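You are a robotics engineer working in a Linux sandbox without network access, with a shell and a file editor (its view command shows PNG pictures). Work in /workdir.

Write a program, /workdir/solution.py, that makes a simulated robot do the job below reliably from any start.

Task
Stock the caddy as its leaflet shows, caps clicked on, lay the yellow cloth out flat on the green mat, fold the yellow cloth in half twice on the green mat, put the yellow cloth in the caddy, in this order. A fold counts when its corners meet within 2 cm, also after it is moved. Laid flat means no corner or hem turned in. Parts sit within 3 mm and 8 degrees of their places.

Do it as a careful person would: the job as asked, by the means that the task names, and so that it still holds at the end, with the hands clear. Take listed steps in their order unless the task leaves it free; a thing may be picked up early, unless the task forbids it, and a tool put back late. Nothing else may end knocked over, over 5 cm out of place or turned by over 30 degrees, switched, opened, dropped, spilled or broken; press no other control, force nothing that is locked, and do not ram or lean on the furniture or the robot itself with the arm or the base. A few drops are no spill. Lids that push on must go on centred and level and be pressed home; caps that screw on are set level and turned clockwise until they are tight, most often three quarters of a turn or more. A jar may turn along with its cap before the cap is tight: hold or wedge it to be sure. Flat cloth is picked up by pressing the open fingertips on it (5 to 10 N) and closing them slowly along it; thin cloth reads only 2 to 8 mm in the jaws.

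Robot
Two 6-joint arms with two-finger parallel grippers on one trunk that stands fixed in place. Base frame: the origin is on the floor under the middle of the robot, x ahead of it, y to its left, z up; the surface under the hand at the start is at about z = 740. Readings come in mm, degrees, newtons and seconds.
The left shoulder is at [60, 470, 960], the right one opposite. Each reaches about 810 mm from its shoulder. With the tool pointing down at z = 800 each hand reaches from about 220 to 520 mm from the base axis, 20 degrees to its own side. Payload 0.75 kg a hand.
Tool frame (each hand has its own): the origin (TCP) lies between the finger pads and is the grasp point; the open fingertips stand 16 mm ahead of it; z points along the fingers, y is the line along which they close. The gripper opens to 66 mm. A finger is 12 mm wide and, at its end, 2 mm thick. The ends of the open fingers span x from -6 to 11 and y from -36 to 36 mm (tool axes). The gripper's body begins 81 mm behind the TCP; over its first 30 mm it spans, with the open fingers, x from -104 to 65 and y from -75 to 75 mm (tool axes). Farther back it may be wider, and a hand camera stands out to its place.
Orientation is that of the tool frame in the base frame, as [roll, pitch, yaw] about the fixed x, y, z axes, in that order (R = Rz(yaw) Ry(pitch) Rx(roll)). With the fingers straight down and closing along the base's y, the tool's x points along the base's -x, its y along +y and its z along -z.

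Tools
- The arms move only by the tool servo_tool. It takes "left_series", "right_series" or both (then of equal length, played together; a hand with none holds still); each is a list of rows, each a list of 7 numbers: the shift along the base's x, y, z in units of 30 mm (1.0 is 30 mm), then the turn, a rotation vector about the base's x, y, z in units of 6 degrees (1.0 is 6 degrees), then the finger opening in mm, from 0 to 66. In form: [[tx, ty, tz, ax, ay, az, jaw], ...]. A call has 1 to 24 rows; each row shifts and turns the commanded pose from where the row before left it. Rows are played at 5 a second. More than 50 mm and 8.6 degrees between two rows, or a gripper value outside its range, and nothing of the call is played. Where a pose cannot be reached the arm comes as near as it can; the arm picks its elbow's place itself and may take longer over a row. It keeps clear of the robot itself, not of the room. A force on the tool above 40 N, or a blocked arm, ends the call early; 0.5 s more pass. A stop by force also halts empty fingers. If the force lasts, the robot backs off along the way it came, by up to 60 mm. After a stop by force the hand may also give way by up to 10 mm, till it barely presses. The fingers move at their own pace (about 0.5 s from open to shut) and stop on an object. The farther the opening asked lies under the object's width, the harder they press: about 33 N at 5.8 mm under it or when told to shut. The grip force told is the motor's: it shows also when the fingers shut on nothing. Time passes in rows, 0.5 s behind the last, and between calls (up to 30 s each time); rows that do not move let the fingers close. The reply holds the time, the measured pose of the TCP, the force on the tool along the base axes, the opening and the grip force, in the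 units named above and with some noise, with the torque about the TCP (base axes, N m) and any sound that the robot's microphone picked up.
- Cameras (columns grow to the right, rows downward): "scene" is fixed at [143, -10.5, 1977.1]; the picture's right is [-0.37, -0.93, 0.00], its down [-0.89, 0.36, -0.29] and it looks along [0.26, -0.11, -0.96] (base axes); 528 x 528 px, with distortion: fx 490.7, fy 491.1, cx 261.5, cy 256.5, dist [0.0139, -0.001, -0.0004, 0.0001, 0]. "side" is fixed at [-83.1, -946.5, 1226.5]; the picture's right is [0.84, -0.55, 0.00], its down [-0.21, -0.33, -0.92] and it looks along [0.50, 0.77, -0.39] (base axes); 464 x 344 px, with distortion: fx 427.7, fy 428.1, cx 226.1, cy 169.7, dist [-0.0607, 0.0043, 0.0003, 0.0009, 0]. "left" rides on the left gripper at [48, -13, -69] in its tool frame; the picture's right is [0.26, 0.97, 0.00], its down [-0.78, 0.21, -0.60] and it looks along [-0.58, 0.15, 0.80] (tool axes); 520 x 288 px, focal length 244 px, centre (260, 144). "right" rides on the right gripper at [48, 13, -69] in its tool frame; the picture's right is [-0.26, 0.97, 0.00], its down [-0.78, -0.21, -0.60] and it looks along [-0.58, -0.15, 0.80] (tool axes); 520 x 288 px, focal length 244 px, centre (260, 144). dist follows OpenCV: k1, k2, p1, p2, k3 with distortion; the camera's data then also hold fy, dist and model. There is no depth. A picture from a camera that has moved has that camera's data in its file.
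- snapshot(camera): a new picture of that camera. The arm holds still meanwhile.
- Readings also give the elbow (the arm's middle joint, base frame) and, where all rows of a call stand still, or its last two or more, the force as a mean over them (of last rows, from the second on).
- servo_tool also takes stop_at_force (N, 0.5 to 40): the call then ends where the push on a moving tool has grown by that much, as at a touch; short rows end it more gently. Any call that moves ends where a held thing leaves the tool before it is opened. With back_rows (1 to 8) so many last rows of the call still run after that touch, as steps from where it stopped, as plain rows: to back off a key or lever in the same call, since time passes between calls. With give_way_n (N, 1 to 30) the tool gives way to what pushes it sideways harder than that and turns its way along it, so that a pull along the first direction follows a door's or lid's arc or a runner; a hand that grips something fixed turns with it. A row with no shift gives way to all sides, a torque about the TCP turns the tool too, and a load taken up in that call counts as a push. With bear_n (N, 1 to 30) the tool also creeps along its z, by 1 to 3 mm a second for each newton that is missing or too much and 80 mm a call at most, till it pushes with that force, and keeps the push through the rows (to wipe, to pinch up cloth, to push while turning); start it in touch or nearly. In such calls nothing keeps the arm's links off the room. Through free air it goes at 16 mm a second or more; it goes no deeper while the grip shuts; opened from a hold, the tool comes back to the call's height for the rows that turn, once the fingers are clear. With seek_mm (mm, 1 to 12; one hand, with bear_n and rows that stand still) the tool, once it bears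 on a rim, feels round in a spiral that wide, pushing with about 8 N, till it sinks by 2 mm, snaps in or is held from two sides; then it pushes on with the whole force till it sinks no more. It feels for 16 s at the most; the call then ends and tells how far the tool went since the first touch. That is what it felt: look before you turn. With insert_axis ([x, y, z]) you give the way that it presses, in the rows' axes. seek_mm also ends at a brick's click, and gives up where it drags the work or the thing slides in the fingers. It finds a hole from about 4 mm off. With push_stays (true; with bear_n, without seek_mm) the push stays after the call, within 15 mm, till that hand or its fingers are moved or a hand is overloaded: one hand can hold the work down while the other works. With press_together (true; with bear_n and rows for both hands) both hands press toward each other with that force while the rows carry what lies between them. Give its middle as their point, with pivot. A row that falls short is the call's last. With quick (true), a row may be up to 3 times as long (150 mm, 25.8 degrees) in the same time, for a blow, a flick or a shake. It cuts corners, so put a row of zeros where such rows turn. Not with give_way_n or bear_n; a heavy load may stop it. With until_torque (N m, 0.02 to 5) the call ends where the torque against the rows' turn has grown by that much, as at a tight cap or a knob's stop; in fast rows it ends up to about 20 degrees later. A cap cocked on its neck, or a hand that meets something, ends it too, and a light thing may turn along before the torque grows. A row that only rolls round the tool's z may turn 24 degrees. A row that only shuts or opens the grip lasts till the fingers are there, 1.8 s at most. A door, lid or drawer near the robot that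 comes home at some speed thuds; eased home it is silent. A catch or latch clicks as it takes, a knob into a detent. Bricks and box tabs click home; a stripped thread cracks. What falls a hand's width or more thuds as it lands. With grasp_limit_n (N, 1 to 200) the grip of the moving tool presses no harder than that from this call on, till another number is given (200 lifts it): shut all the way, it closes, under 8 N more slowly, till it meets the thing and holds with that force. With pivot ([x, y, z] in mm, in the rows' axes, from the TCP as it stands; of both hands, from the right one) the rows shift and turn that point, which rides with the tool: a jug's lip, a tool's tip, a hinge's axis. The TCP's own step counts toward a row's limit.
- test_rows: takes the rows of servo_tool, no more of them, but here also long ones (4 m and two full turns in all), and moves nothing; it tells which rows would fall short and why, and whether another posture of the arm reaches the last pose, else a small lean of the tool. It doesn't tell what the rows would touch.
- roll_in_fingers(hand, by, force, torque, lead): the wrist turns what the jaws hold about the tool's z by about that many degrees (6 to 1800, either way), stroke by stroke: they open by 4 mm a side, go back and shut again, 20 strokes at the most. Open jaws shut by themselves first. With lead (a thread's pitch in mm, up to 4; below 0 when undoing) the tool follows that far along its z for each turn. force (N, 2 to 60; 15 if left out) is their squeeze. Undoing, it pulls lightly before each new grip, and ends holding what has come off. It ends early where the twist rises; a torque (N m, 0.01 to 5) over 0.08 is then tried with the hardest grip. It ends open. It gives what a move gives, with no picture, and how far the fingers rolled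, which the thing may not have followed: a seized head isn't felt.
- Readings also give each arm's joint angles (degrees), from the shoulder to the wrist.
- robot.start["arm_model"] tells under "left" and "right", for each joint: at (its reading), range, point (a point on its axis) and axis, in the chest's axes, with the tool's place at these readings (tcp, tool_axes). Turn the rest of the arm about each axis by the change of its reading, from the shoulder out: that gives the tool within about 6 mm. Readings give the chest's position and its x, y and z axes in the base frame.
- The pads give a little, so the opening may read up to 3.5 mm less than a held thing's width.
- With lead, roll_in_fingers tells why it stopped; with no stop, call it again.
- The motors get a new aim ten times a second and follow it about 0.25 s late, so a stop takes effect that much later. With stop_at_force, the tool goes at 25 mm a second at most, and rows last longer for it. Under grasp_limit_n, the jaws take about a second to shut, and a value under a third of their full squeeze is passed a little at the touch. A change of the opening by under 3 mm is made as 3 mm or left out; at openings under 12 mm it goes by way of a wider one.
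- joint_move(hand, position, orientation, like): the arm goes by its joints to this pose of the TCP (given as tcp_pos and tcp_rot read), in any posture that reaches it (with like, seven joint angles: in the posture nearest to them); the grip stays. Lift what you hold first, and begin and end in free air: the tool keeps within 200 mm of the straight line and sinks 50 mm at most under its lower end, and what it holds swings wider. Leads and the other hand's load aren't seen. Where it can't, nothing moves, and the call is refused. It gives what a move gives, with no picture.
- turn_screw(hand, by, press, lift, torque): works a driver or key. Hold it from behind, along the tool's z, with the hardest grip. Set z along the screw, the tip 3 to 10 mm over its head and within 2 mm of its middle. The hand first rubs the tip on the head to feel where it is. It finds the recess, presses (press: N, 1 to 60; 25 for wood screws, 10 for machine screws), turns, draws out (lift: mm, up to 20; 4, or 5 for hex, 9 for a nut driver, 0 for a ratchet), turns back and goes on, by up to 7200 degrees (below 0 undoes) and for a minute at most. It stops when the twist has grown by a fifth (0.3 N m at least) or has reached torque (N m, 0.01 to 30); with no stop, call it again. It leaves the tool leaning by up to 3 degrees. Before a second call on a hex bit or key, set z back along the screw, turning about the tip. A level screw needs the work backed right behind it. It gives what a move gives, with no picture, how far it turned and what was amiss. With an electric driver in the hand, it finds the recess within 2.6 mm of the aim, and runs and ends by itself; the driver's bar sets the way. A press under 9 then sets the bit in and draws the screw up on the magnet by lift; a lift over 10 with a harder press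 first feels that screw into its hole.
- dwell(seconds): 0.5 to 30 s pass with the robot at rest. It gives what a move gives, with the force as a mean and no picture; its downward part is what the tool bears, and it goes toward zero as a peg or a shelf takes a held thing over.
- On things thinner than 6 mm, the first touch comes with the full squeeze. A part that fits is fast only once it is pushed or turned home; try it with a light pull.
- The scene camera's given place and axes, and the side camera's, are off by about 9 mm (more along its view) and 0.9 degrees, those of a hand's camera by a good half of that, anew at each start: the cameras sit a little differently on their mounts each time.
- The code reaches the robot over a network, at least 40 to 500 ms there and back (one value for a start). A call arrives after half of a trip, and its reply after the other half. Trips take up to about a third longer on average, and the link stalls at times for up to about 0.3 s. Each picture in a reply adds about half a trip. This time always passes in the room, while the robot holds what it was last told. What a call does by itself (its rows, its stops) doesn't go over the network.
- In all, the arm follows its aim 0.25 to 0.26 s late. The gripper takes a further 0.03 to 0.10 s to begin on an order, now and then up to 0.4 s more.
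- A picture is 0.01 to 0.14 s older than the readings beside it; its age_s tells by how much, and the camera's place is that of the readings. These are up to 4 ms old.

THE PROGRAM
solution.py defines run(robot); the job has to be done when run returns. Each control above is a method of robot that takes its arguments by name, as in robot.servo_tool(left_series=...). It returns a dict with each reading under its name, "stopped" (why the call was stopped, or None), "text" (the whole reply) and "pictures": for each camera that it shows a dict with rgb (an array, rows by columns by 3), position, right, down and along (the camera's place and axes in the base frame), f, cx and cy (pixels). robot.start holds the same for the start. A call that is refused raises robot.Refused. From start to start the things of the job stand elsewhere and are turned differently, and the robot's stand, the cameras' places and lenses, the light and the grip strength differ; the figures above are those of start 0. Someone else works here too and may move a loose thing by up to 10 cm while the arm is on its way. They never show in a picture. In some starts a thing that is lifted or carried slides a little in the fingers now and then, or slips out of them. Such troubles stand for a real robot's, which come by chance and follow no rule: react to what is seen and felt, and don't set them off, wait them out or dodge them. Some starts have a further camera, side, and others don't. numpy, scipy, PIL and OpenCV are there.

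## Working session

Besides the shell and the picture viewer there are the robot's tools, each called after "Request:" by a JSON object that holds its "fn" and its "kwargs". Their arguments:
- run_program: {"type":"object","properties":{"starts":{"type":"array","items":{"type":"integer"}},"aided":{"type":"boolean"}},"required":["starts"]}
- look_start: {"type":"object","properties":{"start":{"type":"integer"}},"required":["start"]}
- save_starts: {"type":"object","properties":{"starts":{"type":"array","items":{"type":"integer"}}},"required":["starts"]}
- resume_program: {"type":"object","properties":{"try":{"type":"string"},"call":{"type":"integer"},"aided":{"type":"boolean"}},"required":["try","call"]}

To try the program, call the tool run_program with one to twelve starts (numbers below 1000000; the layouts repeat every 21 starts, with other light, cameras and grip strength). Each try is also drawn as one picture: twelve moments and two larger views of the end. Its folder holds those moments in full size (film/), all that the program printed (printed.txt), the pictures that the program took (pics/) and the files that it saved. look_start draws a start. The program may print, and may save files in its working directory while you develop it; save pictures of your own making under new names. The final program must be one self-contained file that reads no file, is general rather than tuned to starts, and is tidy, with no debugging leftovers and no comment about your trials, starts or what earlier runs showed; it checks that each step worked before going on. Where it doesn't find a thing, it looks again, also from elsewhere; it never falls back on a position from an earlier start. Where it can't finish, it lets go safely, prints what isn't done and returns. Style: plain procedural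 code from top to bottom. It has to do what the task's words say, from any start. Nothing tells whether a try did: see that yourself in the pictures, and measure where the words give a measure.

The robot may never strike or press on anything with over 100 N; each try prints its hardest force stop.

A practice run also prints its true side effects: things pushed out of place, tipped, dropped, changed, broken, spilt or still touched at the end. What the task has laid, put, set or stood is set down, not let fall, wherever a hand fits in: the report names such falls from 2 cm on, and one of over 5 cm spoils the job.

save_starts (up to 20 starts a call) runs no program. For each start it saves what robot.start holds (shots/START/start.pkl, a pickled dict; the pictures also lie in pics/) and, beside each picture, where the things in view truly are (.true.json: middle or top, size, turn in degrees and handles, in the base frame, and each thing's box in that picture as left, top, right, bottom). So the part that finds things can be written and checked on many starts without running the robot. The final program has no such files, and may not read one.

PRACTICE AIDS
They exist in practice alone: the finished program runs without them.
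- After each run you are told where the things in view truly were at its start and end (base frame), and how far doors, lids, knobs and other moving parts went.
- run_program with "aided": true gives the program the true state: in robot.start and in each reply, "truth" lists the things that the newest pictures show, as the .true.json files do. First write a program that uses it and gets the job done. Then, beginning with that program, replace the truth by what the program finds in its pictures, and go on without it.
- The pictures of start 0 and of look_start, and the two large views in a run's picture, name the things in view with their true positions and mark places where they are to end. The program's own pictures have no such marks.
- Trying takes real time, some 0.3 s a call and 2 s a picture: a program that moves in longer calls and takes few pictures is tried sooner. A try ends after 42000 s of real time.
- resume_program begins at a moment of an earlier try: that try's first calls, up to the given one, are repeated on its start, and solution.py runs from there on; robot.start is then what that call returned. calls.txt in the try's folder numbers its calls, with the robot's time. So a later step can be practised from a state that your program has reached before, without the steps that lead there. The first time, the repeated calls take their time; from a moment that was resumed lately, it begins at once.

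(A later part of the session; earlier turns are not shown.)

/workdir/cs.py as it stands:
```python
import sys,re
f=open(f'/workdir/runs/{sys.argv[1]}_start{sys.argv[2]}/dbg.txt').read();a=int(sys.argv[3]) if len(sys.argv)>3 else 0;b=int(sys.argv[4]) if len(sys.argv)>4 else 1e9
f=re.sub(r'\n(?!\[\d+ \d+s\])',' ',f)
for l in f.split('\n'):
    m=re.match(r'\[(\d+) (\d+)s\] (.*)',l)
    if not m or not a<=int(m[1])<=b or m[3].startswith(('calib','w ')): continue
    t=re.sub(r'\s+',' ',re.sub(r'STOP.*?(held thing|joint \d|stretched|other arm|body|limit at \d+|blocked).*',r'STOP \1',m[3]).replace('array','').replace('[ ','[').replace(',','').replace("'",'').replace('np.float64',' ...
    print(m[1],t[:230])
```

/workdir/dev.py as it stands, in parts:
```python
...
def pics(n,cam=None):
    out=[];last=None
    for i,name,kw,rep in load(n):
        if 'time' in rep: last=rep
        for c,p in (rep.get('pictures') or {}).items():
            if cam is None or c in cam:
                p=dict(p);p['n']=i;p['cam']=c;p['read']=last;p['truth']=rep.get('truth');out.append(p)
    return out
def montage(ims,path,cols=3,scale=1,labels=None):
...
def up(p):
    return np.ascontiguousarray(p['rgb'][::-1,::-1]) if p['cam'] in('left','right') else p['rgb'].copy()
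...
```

```bash
cd /workdir && ls . src exp runs
```

```text
.:
b.sh
build.py
cal1.pkl
cal1.py
cal2.py
cal3.py
cs.py
dev.py
devlog.py
err.txt
exp
fing.py
fing2.py
lint.py
m2.py
mkcal.py
mont.py
offl.py
pics
reg.py
replay.py
runs
sh.py
shots
solution.py
src
start0
t1.py
t10.py
t11.py
t12.py
t13.py
t14.py
t15.py
t16.py
t2.py
t3.py
t4.py
t5.py
t6.py
t7.py
t8.py
t9.py
v

exp:
c1.py
c2.py
c3.py
c4.py
c5.py
c6.py
cf.py
cl.py
e1.py
e2.py
e3.py
e4.py
e5.py
e6.py
e7.py
lib0.py
tab.py

runs:
002_start0
003_start1
003_start2
003_start3
003_start4
004_start16
004_start6
004_start7
005_start0
005_start1
005_start11
005_start13
005_start17
005_start5
005_start8
005_start9
006_start1
007_start0
007_start13
007_start5
008_start13
008_start14
008_start19
008_start2
008_start5
008_start9
009_start18
009_start19
010_start13
010_start14
010_start19
010_start2
010_start5
010_start9
011_start0
011_start10
011_start11
011_start13
011_start17
011_start2
011_start3
011_start9
012_start1
012_start15
012_start6
012_start7
013_start10
013_start13
014_start1
014_start15
014_start6
014_start7
015_start1
016_start1
017_start1

src:
calib.py
cam.py
cloth.py
kin.py
motion.py
parts.py
stock.py
survey.py
```

```bash
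cd /workdir && cat src/cloth.py exp/cl.py exp/cf.py exp/c6.py && python3 cs.py 017 1
```

```text
# ---------------------------------------------------------------- handling the cloth

SIDE = 300.0
LEFTWARD = {"left": 1, "right": -1}


def tip_pose(place, azimuth, lean):
    """The pose that puts the lowest part of the fingers' ends at a place."""
    return pose_with(np.array([5 + np.clip(lean / 3, -5, 5), 0, TIP]), np.asarray(place, float), tool_frame(azimuth, lean))


def tip_of(hand):
    p, R = tool_pose(hand)
    return p + R @ [5, 0, TIP]


def stance_cost(hand, places, azimuth, lean, opening=44):
    """How unfit a way of holding the hand is for having its fingertips at these places."""
    poses = [tip_pose(place, azimuth, lean) for place in places]
    points = np.vstack(gripper_pieces(opening))
    return (max(strain(hand, pose) + 4 * max(0, 10 - clearance(points @ pose[1].T + pose[0])) for pose in poses)
            + abs(lean) / 4 + abs(wrap(azimuth - radial(hand, places[0]))) / 30)


def best_stance(hand, places, azimuths=None):
    """The cost, azimuth and lean of the best way of holding the hand for these places."""
    azimuths = radial(hand, places[0]) + np.arange(-45, 46, 15) if azimuths is None else azimuths
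    return min((stance_cost(hand, places, azimuth, lean), azimuth, lean) for azimuth in azimuths for lean in range(0, 37, 4))


def pinch(poses, opening=44, force=7, bear=True):
    """Presses the open fingertips on the cloth at these poses and closes them slowly along it."""
    for height in (30, 12, 2):
        follow({hand: [shifted(pose, height * UP)] for hand, pose in poses.items()}, step=26,
               jaws={hand: opening for hand in poses})
    closing = list(np.arange(opening - 4.5, 3, -4.5)) + [0, 0, 0]
    if bear:
        done = still(poses, [opening] * 4 + closing, bear_n=force, insert_axis=[0, 0, -1], grasp_limit_n=200)
    else:
        press(poses, force)
        done = still(poses, closing, grasp_limit_n=200)
    if not done:
        still(poses, [0, 0, 0])
    dbg("pinch", [(h, tip_of(h) - poses[h][0] - poses[h][1] @ [5, 0, TIP], reading(h, "gripper_width"), reading(h, "contact_force")) for h in poses])


def span():
    return np.linalg.norm(tip_of("left") - tip_of("right"))


def stretch(most=370):
    """Draws the hands apart until the cloth between them holds them back."""
    held_back = 0
    for step in range(16):
        before, along = span(), unit(tip_of("left") - tip_of("right"))
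        done = follow({hand: [shifted(tool_pose(hand), 7 * LEFTWARD[hand] * along)] for hand in HANDS})
        held_back = held_back + 1 if step and span() - before < 6.5 else 0
        dbg("span", round(span()), reading("left", "contact_force"), reading("right", "contact_force"))
        if not done or held_back == 2 or span() > most:
            break


def overlook(middle):
    swing({hand: viewpoint(hand, middle, -55 * LEFTWARD[hand], -8, 470) for hand in HANDS}, OPEN)
    return [look(hand) for hand in HANDS]


CELL = 1.5


def cloth_map(views, middle, reach=270):
    """The mat seen from above round a place: how far each cell shows cloth, whether it is seen, and its place."""
    steps = np.arange(-reach, reach, CELL)
    places = np.dstack([*np.meshgrid(middle[0] + steps, middle[1] + steps, indexing="ij"), np.full((len(steps),) * 2, TABLE + 2)])
    cloth, mat = np.zeros((2, len(steps), len(steps)))
    for view in views:
        pixels = project(view, places)
        cloth += sample(colour_map(view, "cloth") * view["free"], pixels)
        mat += sample(colour_map(view, "mat") * view["free"], pixels)
    return cloth / np.maximum(cloth + mat, 0.3), cloth + mat > 0.3, places


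def crossing(chart, start, direction, reach=90):
    """Where a line from a point on the cloth leaves it."""
    cloth, _, places = chart
    line = start + np.arange(0, reach, 0.5)[:, None] * direction
    on = sample(cloth, ((line - places[0, 0])[:, 1::-1]) / CELL) > 0.5
    return line[np.flatnonzero(on).max(initial=0)]
NAMES=dict(bottle='blue spray bottle',tube='swab tube',brush='yellow dusting brush',puffer='red air puffer',cap='orange spray cap',lid='green swab lid')
KNOWN={}
def true_off(name): return None
def remember():
    for t in LOG.truth or []: KNOWN[t['name']]=t
def W(p):
    return from_caddy(np.array(p,float)-at(KNOWN['c0'],TABLE))
def corners():
    remember(); return W(KNOWN['yellow cloth']['own_corners'])
def report(tag):
    remember(); c=KNOWN['yellow cloth']
    dbg(tag,np.array(c['own_corners']).astype(int).tolist(),c['lies_open'],c['top_z'],[reading(h,'gripper_width') for h in HANDS])
def quick_prepare(robot,clear=True):
    begin(robot); S.update(feet={},seated=[]); remember()
    e=TAB[str([int(v) for v in KNOWN['yellow cloth']['centre'][:2]])]; KNOWN.update(e['things']); KNOWN['start']=e['start']
    KNOWN['c0']=KNOWN['white cleaning caddy']['centre'][:2]; S['caddy']=np.array(e['caddy'])
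    for h in HANDS: S['model'][h]=np.array(e[h][0]); S['gain'][h]=np.array(e[h][1])
    S['leaflet']=S['caddy'][0]+158; swing(PARKED,OPEN)
    if not clear: return
    k=0
    for n,full in NAMES.items():
        if full in KNOWN and KNOWN[full]['centre'][1]>KNOWN['c0'][1]+60:
            f=at(W(KNOWN[full]['centre']),TABLE); az=radial('right',f)
            lean=next(l for l in range(0,50,5) if strain('right',shifted(grip_pose(n,f,az,l),110*UP))<100)
            g=grip_pose(n,f,az,lean); rise('right',900); swing({'right':(at(g[0],900),g[1])},OPEN); descend('right',g,(30,0)); still(['right'],[0]); rise('right',930)
            swing({'right':(np.array([480,S['caddy'][1]-230,900.]),tool_frame(0,0))}); still(['right'],[OPEN]); k+=1
    rise('right',930); swing(PARKED,OPEN)
def lean_for(hand,places,az,least=0):
    return next((l for l in range(least,60,3) if all(strain(hand,tip_pose(p,az,l))<100 and np.linalg.norm(tip_pose(p,az,l)[0]-HAND_LENGTH*tool_frame(az,l)[:,2]-SHOULDER[hand])<585 for p in places)),45)
def shots():
    look('scene')
    try: look('side')
    except Stuck: pass
def overview(cy):
    swing(PARKED,OPEN); shots()
    look_from('left',viewpoint('left',np.array([430,cy,TABLE]),-45,-15,480)); swing({'left':PARKED['left']})
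def release(hands,up=60):
    still(hands,[25]); follow({h:[shifted(tool_pose(h),up*UP)] for h in hands})
def pairs():
    c=corners(); o=np.argsort(c[:,0]); return sorted(c[o[:2]],key=lambda p:-p[1]),sorted(c[o[2:]],key=lambda p:-p[1])
def frames(src,dst):
    a=unit(at(src[1]-src[0],0)); inward=np.cross(a,UP); inward*=np.sign(inward@(np.mean(dst,0)-src[0]))
    return {'left':(at(src[0],TABLE),a,inward),'right':(at(src[1],TABLE),-a,inward)}
def hem_point(h,fr,view,side=12):
    c,along,inward=fr; chart=cloth_map([view],c,110)
    p=crossing(chart,c+45*along+38*inward,-along)+side*along
    return crossing(chart,p,-inward)
def take(fr,also={},opening=50,inside=44,force=7,side=12,off=0,least=1.0):
    hands=list(fr)
    st={h:best_stance(h,[fr[h][0]+12*fr[h][1]+20*fr[h][2]]+also.get(h,[]),[heading(fr[h][1])+LEFTWARD[h]*k for k in ((off,) if off else (0,10,20))]) for h in hands}; dbg('stance',[np.round(v).tolist() for v in st.values()])
    pts={}
    for attempt in range(3):
        swing({h:viewpoint(h,fr[h][0]+15*fr[h][1]+15*fr[h][2],st[h][1],st[h][2],200,800) for h in hands},OPEN)
        for h in hands: pts[h]=hem_point(h,fr[h],look(h),side)
        poses={h:tip_pose(at(pts[h]+(inside-opening/2)*fr[h][2],TABLE)-2*towards(radial(h,pts[h])),*st[h][1:]) for h in hands}
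        follow({h:[shifted(poses[h],55*UP)] for h in hands}); pinch(poses,opening,force,False); [look(h) for h in hands]; report('pinched')
        hands=[h for h in hands if reading(h,'gripper_width')<least]
        if not hands: break
        still(hands,[opening]); follow({h:[shifted(poses[h],60*UP)] for h in hands}); opening+=6; inside+=6; force+=2
    return pts,st
def both(path,half,cy,**kw): return follow({h:[tip_pose((x,cy+LEFTWARD[h]*half,TABLE+z),-LEFTWARD[h]*az,lean) for x,z,az,lean in path] for h in HANDS},**kw)
def away(hands,up=70):
    [look(h) for h in hands]; follow({h:[shifted(tool_pose(h),up*UP)] for h in hands})
def run(robot):
    restore(robot); cy=S['caddy'][1]+290; xn=S['caddy'][0]-242+24; mid=np.array([xn+150,cy,TABLE])
    near,far=pairs(); take(frames(far,near))
    x0=tip_of('left')[0]/2+tip_of('right')[0]/2; half=span()/2
    both([(x0-30,100,85,8),(xn+60,220,85,8),(xn-25,290,85,8)],half,cy,step=28)
    stretch(); half=span()/2-1; shots(); report('up')
    both([(xn-20,262,85,8),(xn+35,215,85,8),(xn+145,95,85,10),(xn+215,40,85,14),(xn+262,22,85,16)],half,cy,step=25)
    shots(); report('laid'); still(HANDS,[50,50]); away(HANDS); overlook(mid); shots(); report('flat')
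    near,far=pairs(); f1=frames(near,far); f2=frames(far,near)
    pts,st=take(f1,{h:[f2[h][0]+12*f2[h][1]+30*f2[h][2]] for h in HANDS})
    a={h:at(tip_of(h),TABLE) for h in HANDS}; b={h:f2[h][0]+12*f2[h][1]+30*f2[h][2] for h in HANDS}
    paths={h:[tip_pose(a[h]+(b[h]-a[h])*s+z*UP,*st[h][1:]) for s,z in ((.1,50),(.3,95),(.5,110),(.75,85),(.92,45),(1,25))] for h in HANDS}
    follow({h:p[:3] for h,p in paths.items()},step=25); shots(); look('left'); report('mid')
    follow({h:p[3:] for h,p in paths.items()},step=25); shots(); look('left'); look('right'); report('over')
    still(HANDS,[50,50]); away(HANDS); overlook(mid); shots(); report('fold1')
0 stance [[1.0 -78.0 0.0|1.0 62.0 0.0]]
9 STOP held thing
10 pinch [(left ([6.6 5.4 0.4]) 2.4 [-0.4 -0.5 1.4]) (right ([8.2 -7.7 1.8]) 1.4 [-11.1 -9.8 1.3])]
12 pinched [[513 129 742|342 150 753|271 -80 741|496 -116 741]] 0.71 764.0 [2.4 1.4]
14 span 223 [6.7 -8.9 3.5|3.8 10.2 1.6]
15 span 239 [5.2 -9.2 3.3|5.3 11.9 3.9]
16 span 248 [6.3 -11.7 4.0|4.9 15.0 3.3]
17 span 254 [5.7 -15.5 2.8|6.0 16.5 2.9]
18 span 258 [5.4 -20.5 2.7|6.2 21.3 2.8]
20 up [[251 166 1036|258 138 792|250 -123 784|265 -60 987]] 0.1 1054.0 [2.4 1.0]
23 laid [[547 159 761|304 145 745|289 -129 741|511 -59 741]] 0.87 790.0 [2.4 1.0]
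28 STOP stretched
32 flat [[566 166 741|304 145 743|296 -132 741|508 -38 741]] 0.92 754.0 [65.8 65.8]
32 stance [[1.0 -71.0 0.0|8.0 69.0 12.0]]
41 STOP held thing
42 pinch [(left ([-2.1 0.8 1.3]) 2.4 [-0.9 1.7 2.2]) (right ([-1.3 -0. -2.4]) 1.8 [2.6 2.8 -0.8])]
44 pinched [[565 169 741|317 147 740|307 -128 744|504 -39 741]] 0.87 757.0 [2.4 1.8]
48 mid [[565 169 741|426 155 841|393 -72 850|504 -39 741]] 0.58 861.0 [2.4 1.8]
53 over [[565 169 741|531 164 760|478 -27 769|504 -39 741]] 0.41 780.0 [2.4 1.8]
58 STOP other arm
```

```bash
cd /workdir && cat dev.py cs.py b.sh build.py devlog.py; ls runs/017_start1 runs/017_start1/pics
```

```text
import pickle,glob,numpy as np,cv2
np.set_printoptions(precision=2,suppress=True,linewidth=200)
def rundir(n):
    return glob.glob('/workdir/runs/%03d_*'%int(n))[0] if str(n).isdigit() else n
def load(n):
    out=[]
    with open(rundir(n)+'/log.pkl','rb') as f:
        while True:
            try: out.append(pickle.load(f))
            except Exception: break
    return out
def pics(n,cam=None):
    out=[];last=None
    for i,name,kw,rep in load(n):
        if 'time' in rep: last=rep
        for c,p in (rep.get('pictures') or {}).items():
            if cam is None or c in cam:
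                p=dict(p);p['n']=i;p['cam']=c;p['read']=last;p['truth']=rep.get('truth');out.append(p)
    return out
def montage(ims,path,cols=3,scale=1,labels=None):
    o=[]
    h=max(i.shape[0] for i in ims);w=max(i.shape[1] for i in ims)
    for k,im in enumerate(ims):
        if im.ndim==2: im=np.dstack([im]*3)
        b=np.zeros((h,w,3),np.uint8);b[:im.shape[0],:im.shape[1]]=im
        b=cv2.resize(b,None,fx=scale,fy=scale,interpolation=cv2.INTER_CUBIC if scale>1 else cv2.INTER_AREA)
        b=np.ascontiguousarray(b[:,:,::-1])
        if labels: cv2.putText(b,str(labels[k]),(4,18),0,0.6,(255,0,255),2)
        o.append(b)
    while len(o)%cols:o.append(np.zeros_like(o[0]))
    cv2.imwrite(path,np.vstack([np.hstack(o[i:i+cols]) for i in range(0,len(o),cols)]),[cv2.IMWRITE_JPEG_QUALITY,92])
def up(p):
    return np.ascontiguousarray(p['rgb'][::-1,::-1]) if p['cam'] in('left','right') else p['rgb'].copy()
def tr(p,name):
    for t in (p.get('truth') or []):
        if name in t['name']: return t
import sys,re
f=open(f'/workdir/runs/{sys.argv[1]}_start{sys.argv[2]}/dbg.txt').read();a=int(sys.argv[3]) if len(sys.argv)>3 else 0;b=int(sys.argv[4]) if len(sys.argv)>4 else 1e9
f=re.sub(r'\n(?!\[\d+ \d+s\])',' ',f)
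for l in f.split('\n'):
    m=re.match(r'\[(\d+) (\d+)s\] (.*)',l)
    if not m or not a<=int(m[1])<=b or m[3].startswith(('calib','w ')): continue
    t=re.sub(r'\s+',' ',re.sub(r'STOP.*?(held thing|joint \d|stretched|other arm|body|limit at \d+|blocked).*',r'STOP \1',m[3]).replace('array','').replace('[ ','[').replace(',','').replace("'",'').replace('np.float64','')).replace('[ ','[').replace('] [','|').strip()
    print(m[1],t[:230])
#!/bin/sh
# b.sh exp/x.py : library + experiment -> solution.py
cd /workdir; L=""; for m in kin cam motion calib survey parts stock cloth fold; do [ -f src/$m.py ] && L="$L src/$m.py"; done
python3 build.py $L "$@"
python3 lint.py
import sys,pickle,base64
args=sys.argv[1:];extra=''
if '--resume' in args:
    i=args.index('--resume');run,n=args[i+1],int(args[i+2]);args=args[:i]
    st=None
    with open(f'/workdir/runs/{run}/state.pkl','rb') as f:
        while True:
            try: k,v=pickle.load(f)
            except EOFError: break
            if k<=n: st=v
    extra=f'\n_STATE={base64.b64encode(pickle.dumps(st))!r}\n'
s=''.join(open(f).read()+'\n' for f in args)+extra+open('/workdir/devlog.py').read()
compile(s,'solution.py','exec')
open('/workdir/solution.py','w').write(s)

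# ---- dev logging (not part of the final program)
import pickle as _pk
class _Log:
    def __init__(s, r):
        s._r = r; s.Refused = r.Refused; s.start = r.start; s.n = 0; s.truth = r.start.get('truth'); s.t = 0
        s._g = open('state.pkl', 'wb'); s._f = open('log.pkl', 'wb'); s._w('start', {}, r.start)
    def _w(s, name, kw, rep):
        _pk.dump((s.n, name, kw, rep), s._f); s._f.flush()
    def __getattr__(s, name):
        f = getattr(s._r, name)
        def g(**kw):
            rep = f(**kw); s.n += 1
            if rep.get('truth'): s.truth = rep['truth']
            s.t = rep.get('time', s.t)
            s._w(name, kw, rep)
            _pk.dump((s.n, ({k: v for k, v in S.items() if k not in ('robot', 'fingers', 'FIT', 'views')}, globals().get('KNOWN'))), s._g); s._g.flush()
            return rep
        return g
_run = run
def run(robot):
    import builtins
    lg = _Log(robot)
    globals()['LOG'] = lg
    globals()['print'] = lambda *a, **k: builtins.print('[%d %.0fs]' % (lg.n, lg.t), *a, flush=True, **k)
    np.set_printoptions(precision=1, suppress=True, linewidth=200)
    _run(lg)
def dbg(*a):
    import builtins
    with open('dbg.txt','a') as f: builtins.print('[%d %.0fs]' % (LOG.n, LOG.t), *a, file=f)
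def true(name):
    for t in LOG.truth or []:
        if name in t['name']: return t
def restore(robot):
    import base64
    st, known = _pk.loads(base64.b64decode(_STATE))
    S.clear(); S.update(st); S['robot'] = robot
    if 'time' in robot.start: S['reading'] = robot.start
    if known: KNOWN.update(known)
runs/017_start1:
calls.txt
dbg.txt
film
film.png
log.pkl
pics
printed.txt
solution.py
state.pkl

runs/017_start1/pics:
117_left.json
117_left.png
118_right.json
118_right.png
128_left.json
128_left.png
129_right.json
129_right.png
137_scene.json
137_scene.png
138_side.json
138_side.png
140_scene.json
140_scene.png
141_side.json
141_side.png
143_left.json
143_left.png
144_right.json
144_right.png
147_left.json
147_left.png
148_right.json
148_right.png
149_scene.json
149_scene.png
150_side.json
150_side.png
152_left.json
152_left.png
153_right.json
153_right.png
163_left.json
163_left.png
164_right.json
164_right.png
166_scene.json
166_scene.png
167_side.json
167_side.png
168_left.json
168_left.png
170_scene.json
170_scene.png
171_side.json
171_side.png
172_left.json
172_left.png
173_right.json
173_right.png
175_left.json
175_left.png
176_right.json
176_right.png
```

```bash
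cd /workdir && cat src/kin.py src/cam.py src/motion.py src/survey.py
```

```text
import numpy as np
import cv2
from scipy import ndimage
from scipy.optimize import least_squares
from scipy.spatial.transform import Rotation

# Lengths are in mm and angles in degrees. A pose is a pair (position, rotation matrix).

HANDS = ("left", "right")
TABLE = 740.0
UP = np.array([0.0, 0.0, 1.0])
SHOULDER = {"left": np.array([60.0, 470.0, 960.0]), "right": np.array([60.0, -470.0, 960.0])}
UPPER_ARM = np.array([59.55, 0.0, 300.0])
FOREARM = 300.0
HAND_LENGTH = 199.7
FLANGE_TO_TOOL = np.array([[0.0, 0, 1], [0, 1, 0], [-1, 0, 0]])
JOINT_LOW = np.array([-170, -100, 20, -170, -100, -170])
JOINT_HIGH = np.array([170, 67, 172, 170, 122, 170])
OPEN = 66.0
TIP = 16.0

S = {}  # what the program knows at the moment: readings, commands, calibration, places of things


# ---------------------------------------------------------------- geometry and kinematics

def unit(v):
    return np.asarray(v, float) / max(np.linalg.norm(v), 1e-9)


def wrap(angle):
    return (angle + 180.0) % 360.0 - 180.0


def heading(v):
    return np.degrees(np.arctan2(v[1], v[0]))


def towards(angle):
    return np.array([np.cos(np.radians(angle)), np.sin(np.radians(angle)), 0.0])


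def at(xy, z):
    return np.array([xy[0], xy[1], z], float)


def turn(vector):
    return cv2.Rodrigues(np.radians(np.asarray(vector, float)))[0]


def turn_vector(R):
    return Rotation.from_matrix(R).as_rotvec(degrees=True)


def tool_frame(azimuth, lean, roll=0.0):
    """Fingers leaning from straight down towards azimuth; without roll they close along a level line."""
    return turn([0, 0, azimuth]) @ turn([0, -lean, 0]) @ turn([0, 0, roll]) @ np.diag([-1.0, 1, -1])


def chain(hand, q):
    """Axes of the six joints, a point on each, and the tool's pose."""
    R = turn([0, 0, q[0]])
    axes = [UP, R[:, 1], R[:, 1]]
    elbow = SHOULDER[hand] + R @ turn([0, q[1], 0]) @ UPPER_ARM
    R = R @ turn([0, q[1] + q[2] - 90, 0])
    wrist = elbow + FOREARM * R[:, 0]
    axes.append(R[:, 0])
    R = R @ turn([q[3], 0, 0])
    axes.append(R[:, 1])
    R = R @ turn([0, q[4], 0]) @ turn([q[5], 0, 0])
    axes.append(R[:, 0])
    points = [SHOULDER[hand], SHOULDER[hand], elbow, wrist, wrist, wrist]
    return np.array(axes), np.array(points), (wrist + HAND_LENGTH * R[:, 0], R @ FLANGE_TO_TOOL)


def joints_for(hand, pose, near=None):
    """Joint angles for a pose, elbow up, with the wrist turned nearest to `near`."""
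    p, R = pose
    d = p - HAND_LENGTH * R[:, 2] - SHOULDER[hand]
    upper, span = np.linalg.norm(UPPER_ARM), np.linalg.norm(d)
    rise = np.degrees(np.arctan2(d[2], np.hypot(d[0], d[1])))
    at_shoulder = np.degrees(np.arccos(np.clip((upper**2 + span**2 - FOREARM**2) / (2 * upper * span), -1, 1)))
    at_wrist = np.degrees(np.arccos(np.clip((FOREARM**2 + span**2 - upper**2) / (2 * FOREARM * span), -1, 1)))
    q0 = heading(d)
    q1 = np.degrees(np.arctan2(UPPER_ARM[2], UPPER_ARM[0])) - rise - at_shoulder
    q2 = at_wrist - rise + 90 - q1
    M = (turn([0, 0, q0]) @ turn([0, at_wrist - rise, 0])).T @ R @ FLANGE_TO_TOOL.T
    q3, q5 = np.degrees([np.arctan2(M[1, 0], -M[2, 0]), np.arctan2(M[0, 1], M[0, 2])])
    q4 = np.degrees(np.arccos(np.clip(M[0, 0], -1, 1)))
    options = [np.array([q0, q1, q2, q3, q4, q5]), np.array([q0, q1, q2, q3 + 180, -q4, q5 + 180])]
    if near is None:
        options[1][3:] = wrap(options[1][3:])
        return min(options, key=lambda q: abs(q[3]))
    return min((near + wrap(q - near) for q in options), key=lambda q: np.abs(q - near).sum())


def within_limits(q):
    return bool(np.all(q >= JOINT_LOW) and np.all(q <= JOINT_HIGH))


def blend(a, b, s):
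    return a[0] + s * (b[0] - a[0]), turn(s * turn_vector(b[1] @ a[1].T)) @ a[1]
# ---------------------------------------------------------------- cameras and outlines

def project(view, points):
    """Pixels (column, row) of points; those behind the camera go far off the picture."""
    c = (points - view["t"]) @ view["R"]
    depth = c[..., 2:]
    xy = np.where(depth > 5, c[..., :2] / np.maximum(depth, 5), 50.0)
    r2 = np.minimum((xy**2).sum(-1, keepdims=True), 1.5)
    return xy * (1 + view["k"][0] * r2 + view["k"][1] * r2**2) * view["f"] + view["centre"]


def rays(view, pixels):
    seen = (np.asarray(pixels, float) - view["centre"]) / view["f"]
    xy = seen
    for _ in range(4):
        r2 = (xy**2).sum(-1, keepdims=True)
        xy = seen / (1 + view["k"][0] * r2 + view["k"][1] * r2**2)
    d = np.concatenate([xy, np.ones_like(xy[..., :1])], -1) @ view["R"].T
    return d / np.linalg.norm(d, axis=-1, keepdims=True)


def on_plane(view, pixels, z):
    d = rays(view, pixels)
    return view["t"] + d * (z - view["t"][2]) / np.minimum(d[..., 2:], -1e-3)


def sample(image, pixels, outside=0.0, order=1):
    return ndimage.map_coordinates(image, [pixels[..., 1], pixels[..., 0]], order=order, cval=outside)


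def raw_view(name, picture):
    """A picture with its camera as the robot reports it."""
    u, _, v = np.linalg.svd(np.array([picture["right"], picture["down"], picture["along"]], float).T)
    return {"name": name, "rgb": picture["rgb"], "R": u @ v, "t": np.array(picture["position"], float),
            "f": np.array([picture["f"], picture.get("fy", picture["f"])], float),
            "centre": np.array([picture["cx"], picture["cy"]]) - 0.5, "k": list(picture.get("dist", [0, 0]))[:2],
            "free": np.ones(picture["rgb"].shape[:2], np.float32)}


def nudged(view, x):
    """The view with its camera turned (x[:3]) and shifted (x[3:6]) in its own axes."""
    return dict(view, R=view["R"] @ turn(x[:3]), t=view["t"] + view["R"] @ x[3:6])


def line_samples(a, b, outward, step):
    """Rows of (point, tangent, outward direction) along a straight edge."""
    count = max(2, int(np.linalg.norm(b - a) / step))
    points = a + ((np.arange(count) + 0.5) / count)[:, None] * (b - a)
    return np.c_[points, np.tile(np.r_[unit(b - a), outward], (count, 1))]


def box_outline(low, high, eye, step):
    """Samples of those edges of an upright box that form its outline seen from `eye`."""
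    ends, out = np.array([low, high], float), []
    for along in range(3):
        i, j = (along + 1) % 3, (along + 2) % 3
        for si in (0, 1):
            for sj in (0, 1):
                if ((eye[i] > ends[si, i]) == si) == ((eye[j] > ends[sj, j]) == sj):
                    continue
                a, outward = ends[0].copy(), np.zeros(3)
                a[i], a[j] = ends[si, i], ends[sj, j]
                outward[i], outward[j] = 2 * si - 1, 2 * sj - 1
                b = a.copy()
                b[along] = ends[1, along]
                out.append(line_samples(a, b, outward, step))
    return np.vstack(out)


def find_edges(view, image, samples, radius, least):
    """Searches across each sample for the place where `image` rises outwards.

    Returns the pixels found, the outline's normals and which samples found an edge."""
    points = samples[:, :3]
    start = project(view, points)
    along = project(view, points + 0.5 * samples[:, 3:6]) - start
    along /= np.maximum(np.linalg.norm(along, axis=1, keepdims=True), 1e-9)
    normal = along[:, ::-1] * [1, -1]
    normal *= np.sign(((project(view, points + 0.5 * samples[:, 6:9]) - start) * normal).sum(1))[:, None]
    steps = np.arange(-radius - 1, radius + 1.01, 0.5)
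    line = start[:, None] + steps[:, None] * normal[:, None]
    profile = sum(sample(image, line + k * along[:, None], np.nan) for k in (-1, 0, 1)) / 3
    free = sample(view["free"], line, order=0)
    rise = np.nan_to_num(profile[:, 2:] - profile[:, :-2]) * free[:, 1:-1]
    steps = steps[1:-1]
    row = np.arange(len(points))
    best = np.clip((rise * np.exp(-0.7 * (steps / radius)**2)).argmax(1), 1, len(steps) - 2)
    before, peak, after = rise[row, best - 1], rise[row, best], rise[row, best + 1]
    offset = steps[best] + 0.5 * np.clip(0.5 * (before - after) / np.minimum(before - 2 * peak + after, -1e-6), -1, 1)
    found = (peak > least) & (free[:, len(steps) // 2 + 1] > 0) & (peak >= before) & (peak >= after)
    return start + offset[:, None] * normal, normal, found


def edge_errors(view, points, pixels, normals):
    return ((project(view, points) - pixels) * normals).sum(1)

# ---------------------------------------------------------------- moving the arms

PLAY = np.array([0.05, 0.55, 0.45, 0.15, 0.15, 0.0])  # how far each joint trails its command through friction
STIFFNESS = np.array([5.0, 5, 4, 2.5, 2, 2.5])  # N m for each degree that a joint is held back


class Stuck(Exception):
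    """The step at hand cannot be carried on."""


def call(tool, **arguments):
    try:
        reply = getattr(S["robot"], tool)(**arguments)
    except S["robot"].Refused as refusal:
        raise Stuck(f"{tool} was refused: {refusal}")
    if "time" in reply:
        S["reading"] = reply
    return reply


def reading(hand, name):
    return S["reading"][f"{hand}_{name}"]


def read_joints(hand):
    mirror = 1 if hand == "right" else -1
    return np.delete(reading(hand, "joint angles"), 2) * np.array([mirror, 1, 1, mirror, 1, mirror])


def tool_pose(hand):
    """Where the tool truly is: the readings with the calibration applied."""
    q, model = read_joints(hand), S["model"][hand]
    p, R = chain(hand, q + model[:6])[2]
    return p + model[6:9] + reading(hand, "tcp_pos") - chain(hand, q)[2][0], R


def true_joints(hand):
    return joints_at(hand, tool_pose(hand), read_joints(hand))


def joints_at(hand, pose, near=None):
    return joints_for(hand, (pose[0] - S["model"][hand][6:9], pose[1]), near)


def reachable(hand, pose):
    return within_limits(joints_at(hand, pose))


def command_for(hand, q):
    """The pose to ask for so that the joints stand at q, against their friction and the push that is wanted."""
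    axes, points, (tcp, _) = chain(hand, q)
    give = np.cross(axes, tcp - points) @ S["push"][hand] / 1000 / STIFFNESS
    return chain(hand, q - S["model"][hand][:6] + PLAY * S["play"][hand] + give)[2]


def rows_for(hand, joints, push=None):
    """Rows that lead a hand from where it is through these joint angles, building up a push (N) on the way."""
    q, rows = true_joints(hand), []
    last = command_for(hand, q)
    pushes = np.linspace(S["push"][hand], np.zeros(3) if push is None else push, len(joints) + 1)[1:]
    for goal, S["push"][hand] in zip(joints, pushes):
        S["play"][hand] = np.clip(S["play"][hand] + (goal - q) / 0.15, -1, 1)
        q, pose = goal, command_for(hand, goal)
        rows.append(np.r_[(pose[0] - last[0]) / 30, turn_vector(pose[1] @ last[1].T) / 6, S["jaw"][hand]])
        last = pose
    return np.array(rows)


def send(rows, **options):
    """Plays rows for one hand or both. True if all of them ran."""
    count = len(next(iter(rows.values())))
    split = {hand: [] for hand in rows}
    for i in range(count):
        parts = max(int(max(np.linalg.norm(r[i, :3]) * 30 / 49, np.linalg.norm(r[i, 3:6]) * 6 / 8.4)) + 1
                    for r in rows.values())
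        for hand, r in rows.items():
            split[hand] += [[float(v) for v in (*(r[i, :6] / parts), r[i, 6])]] * parts
    for first in range(0, len(next(iter(split.values()))), 24):
        series = {hand + "_series": r[first:first + 24] for hand, r in split.items()}
        reply = call("servo_tool", **series, **options)
        S["sounds"] += " ".join(str(value) for key, value in reply.items() if "sound" in key or "heard" in key)
        if reply["stopped"] or any("out of reach" in key for key in reply):
            dbg("STOP", reply["stopped"], [(k, v) for k, v in reply.items() if "out of reach" in k])
            for hand in rows:
                S["play"][hand], S["push"][hand] = np.zeros(6), np.zeros(3)
            return False
    return True


def steps_between(a, b, step):
    turned = np.linalg.norm(turn_vector(b[1] @ a[1].T))
    return int(max(np.linalg.norm(b[0] - a[0]) / step, turned / min(7.0, step / 3))) + 1


def follow(paths, step=38.0, jaws=None, rest=0, **options):
    """Moves hands in straight lines through their lists of poses, in time with each other, then rests for some rows."""
    S["jaw"].update(jaws or {})
    last = {hand: tool_pose(hand) for hand in paths}
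    joints = {hand: [true_joints(hand)] for hand in paths}
    for goals in zip(*paths.values()):
        goals = dict(zip(paths, goals))
        count = max(steps_between(last[hand], goals[hand], step) for hand in paths)
        for hand in paths:
            for k in range(1, count + 1):
                joints[hand].append(joints_at(hand, blend(last[hand], goals[hand], k / count), joints[hand][-1]))
        last = goals
    return send({hand: rows_for(hand, q[1:] + q[-1:] * rest) for hand, q in joints.items()}, **options)


def go(hand, *poses, jaw=None, **options):
    return follow({hand: poses}, jaws=None if jaw is None else {hand: jaw}, **options)


def swing(goals, jaw=None):
    """Moves hands through free air by their joints, which also unwinds the wrists."""
    ends = {hand: (true_joints(hand), joints_at(hand, pose)) for hand, pose in goals.items()}
    count = 1
    for hand, (a, b) in ends.items():
        way = [chain(hand, a + (b - a) * s)[2] for s in np.linspace(0, 1, 7)]
        count = max(count, int(6 * max(max(np.linalg.norm(v[0] - u[0]) / 44,
                                           np.linalg.norm(turn_vector(v[1] @ u[1].T)) / 7.8)
                                       for u, v in zip(way, way[1:]))) + 1)
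        if jaw is not None:
            S["jaw"][hand] = jaw
    shares = np.arange(1, count + 1)[:, None] / count
    send({hand: rows_for(hand, a + (b - a) * shares) for hand, (a, b) in ends.items()})
    for hand, pose in goals.items():
        if np.abs(true_joints(hand) - ends[hand][1]).max() > 25:
            p, R = chain(hand, ends[hand][1] - S["model"][hand][:6])[2]
            mirror = 1 if hand == "right" else -1
            like = np.insert(ends[hand][1] * np.array([mirror, 1, 1, mirror, 1, mirror]), 2, 0.0)
            call("joint_move", hand=hand, position=p.tolist(), like=like.tolist(),
                 orientation=Rotation.from_matrix(R).as_euler("xyz", degrees=True).tolist())


def press(hands, force):
    """Has hands that touch something bear straight down on it with this force, without sliding."""
    return send({hand: rows_for(hand, [true_joints(hand)] * 3, -force * UP) for hand in hands})


def still(hands, jaws, **options):
    """Rows that only work the fingers, one for each opening in `jaws`."""
    for hand in hands:
        S["jaw"][hand] = jaws[-1]
    return send({hand: np.c_[np.zeros((len(jaws), 6)), jaws] for hand in hands}, **options)


def shifted(pose, by):
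    return pose[0] + by, pose[1]


def pose_with(point, place, R):
    """The pose that brings a point given in the tool's frame to a place."""
    return place - R @ point, R


# ---------------------------------------------------------------- looking round

PARKED = {"left": (np.array([330.0, 400, 1030]), tool_frame(-15, 0)),
          "right": (np.array([330.0, -470, 1030]), tool_frame(0, 0))}
# Views of the caddy: azimuth from the line from the shoulder, lean, distance, and the point looked at (caddy's x).
CALIBRATION_VIEWS = {"right": [(-20, 0, 440, 0), (-55, 0, 400, 0), (-25, 15, 300, 80), (10, 20, 320, 70),
                               (30, 0, 360, 20), (-5, -20, 380, 0)],
                     "left": [(0, 8, 450, 0), (-30, 15, 420, 0), (-8, 28, 390, 20), (9, 12, 420, 40)]}


def radial(hand, point):
    return heading(point[:2] - SHOULDER[hand][:2])


def viewpoint(hand, target, azimuth, lean, distance, lowest=905.0):
    """A reachable pose from which the hand's camera has `target` between the fingers."""
    camera = camera_in_tool(hand)
    for _ in range(30):
        pose = pose_with(camera["t"] + distance * camera["R"][:, 2], target, tool_frame(azimuth, lean))
        if pose[0][2] < lowest:
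            distance += 12
        elif np.linalg.norm(pose[0] - HAND_LENGTH * pose[1][:, 2] - SHOULDER[hand]) > 575:
            lean, distance = lean + 2, distance + 4
        elif pose[0][0] < 270 or not reachable(hand, pose):
            lean -= 3
        else:
            break
    return pose


def look_from(hand, pose):
    swing({hand: pose}, OPEN)
    return look(hand)


def calibrate(hand, free_caddy):
    views = []
    for azimuth, lean, distance, x in CALIBRATION_VIEWS[hand]:
        target = from_caddy(np.array([x, 0.0, 10.0]))
        views.append(look_from(hand, viewpoint(hand, target, radial(hand, target) + azimuth, lean, distance)))
        if free_caddy and len(views) == 1:
            S["caddy"] = search_caddy(views[0])[0]
    return calibrate_from(hand, views, free_caddy)
```

```bash
cd /workdir && cat > t17.py <<'E'
from dev import *
import sys
P=pics('runs/017_start1')
print([(p['n'],p['cam']) for p in P])
def crop(p):
    im=up(p)
    return im
A=[p for p in P if p['cam'] in('side',)]
B=[p for p in P if p['cam']=='scene']
montage([cv2.resize(p['rgb'][150:400,80:380],None,fx=1.5,fy=1.5) for p in B]+[p['rgb'] for p in A],'v/a.jpg',cols=5,scale=.9,labels=[p['n'] for p in B+A])
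H=[p for p in P if p['cam'] in('left','right')]
montage([up(p) for p in H],'v/b.jpg',cols=4,scale=.9,labels=[str(p['n'])+p['cam'] for p in H])
E
python3 t17.py
```

```text
[(2, 'left'), (3, 'right'), (11, 'left'), (12, 'right'), (19, 'scene'), (20, 'side'), (22, 'scene'), (23, 'side'), (25, 'left'), (26, 'right'), (29, 'left'), (30, 'right'), (31, 'scene'), (32, 'side'), (34, 'left'), (35, 'right'), (43, 'left'), (44, 'right'), (46, 'scene'), (47, 'side'), (48, 'left'), (50, 'scene'), (51, 'side'), (52, 'left'), (53, 'right'), (55, 'left'), (56, 'right')]
```

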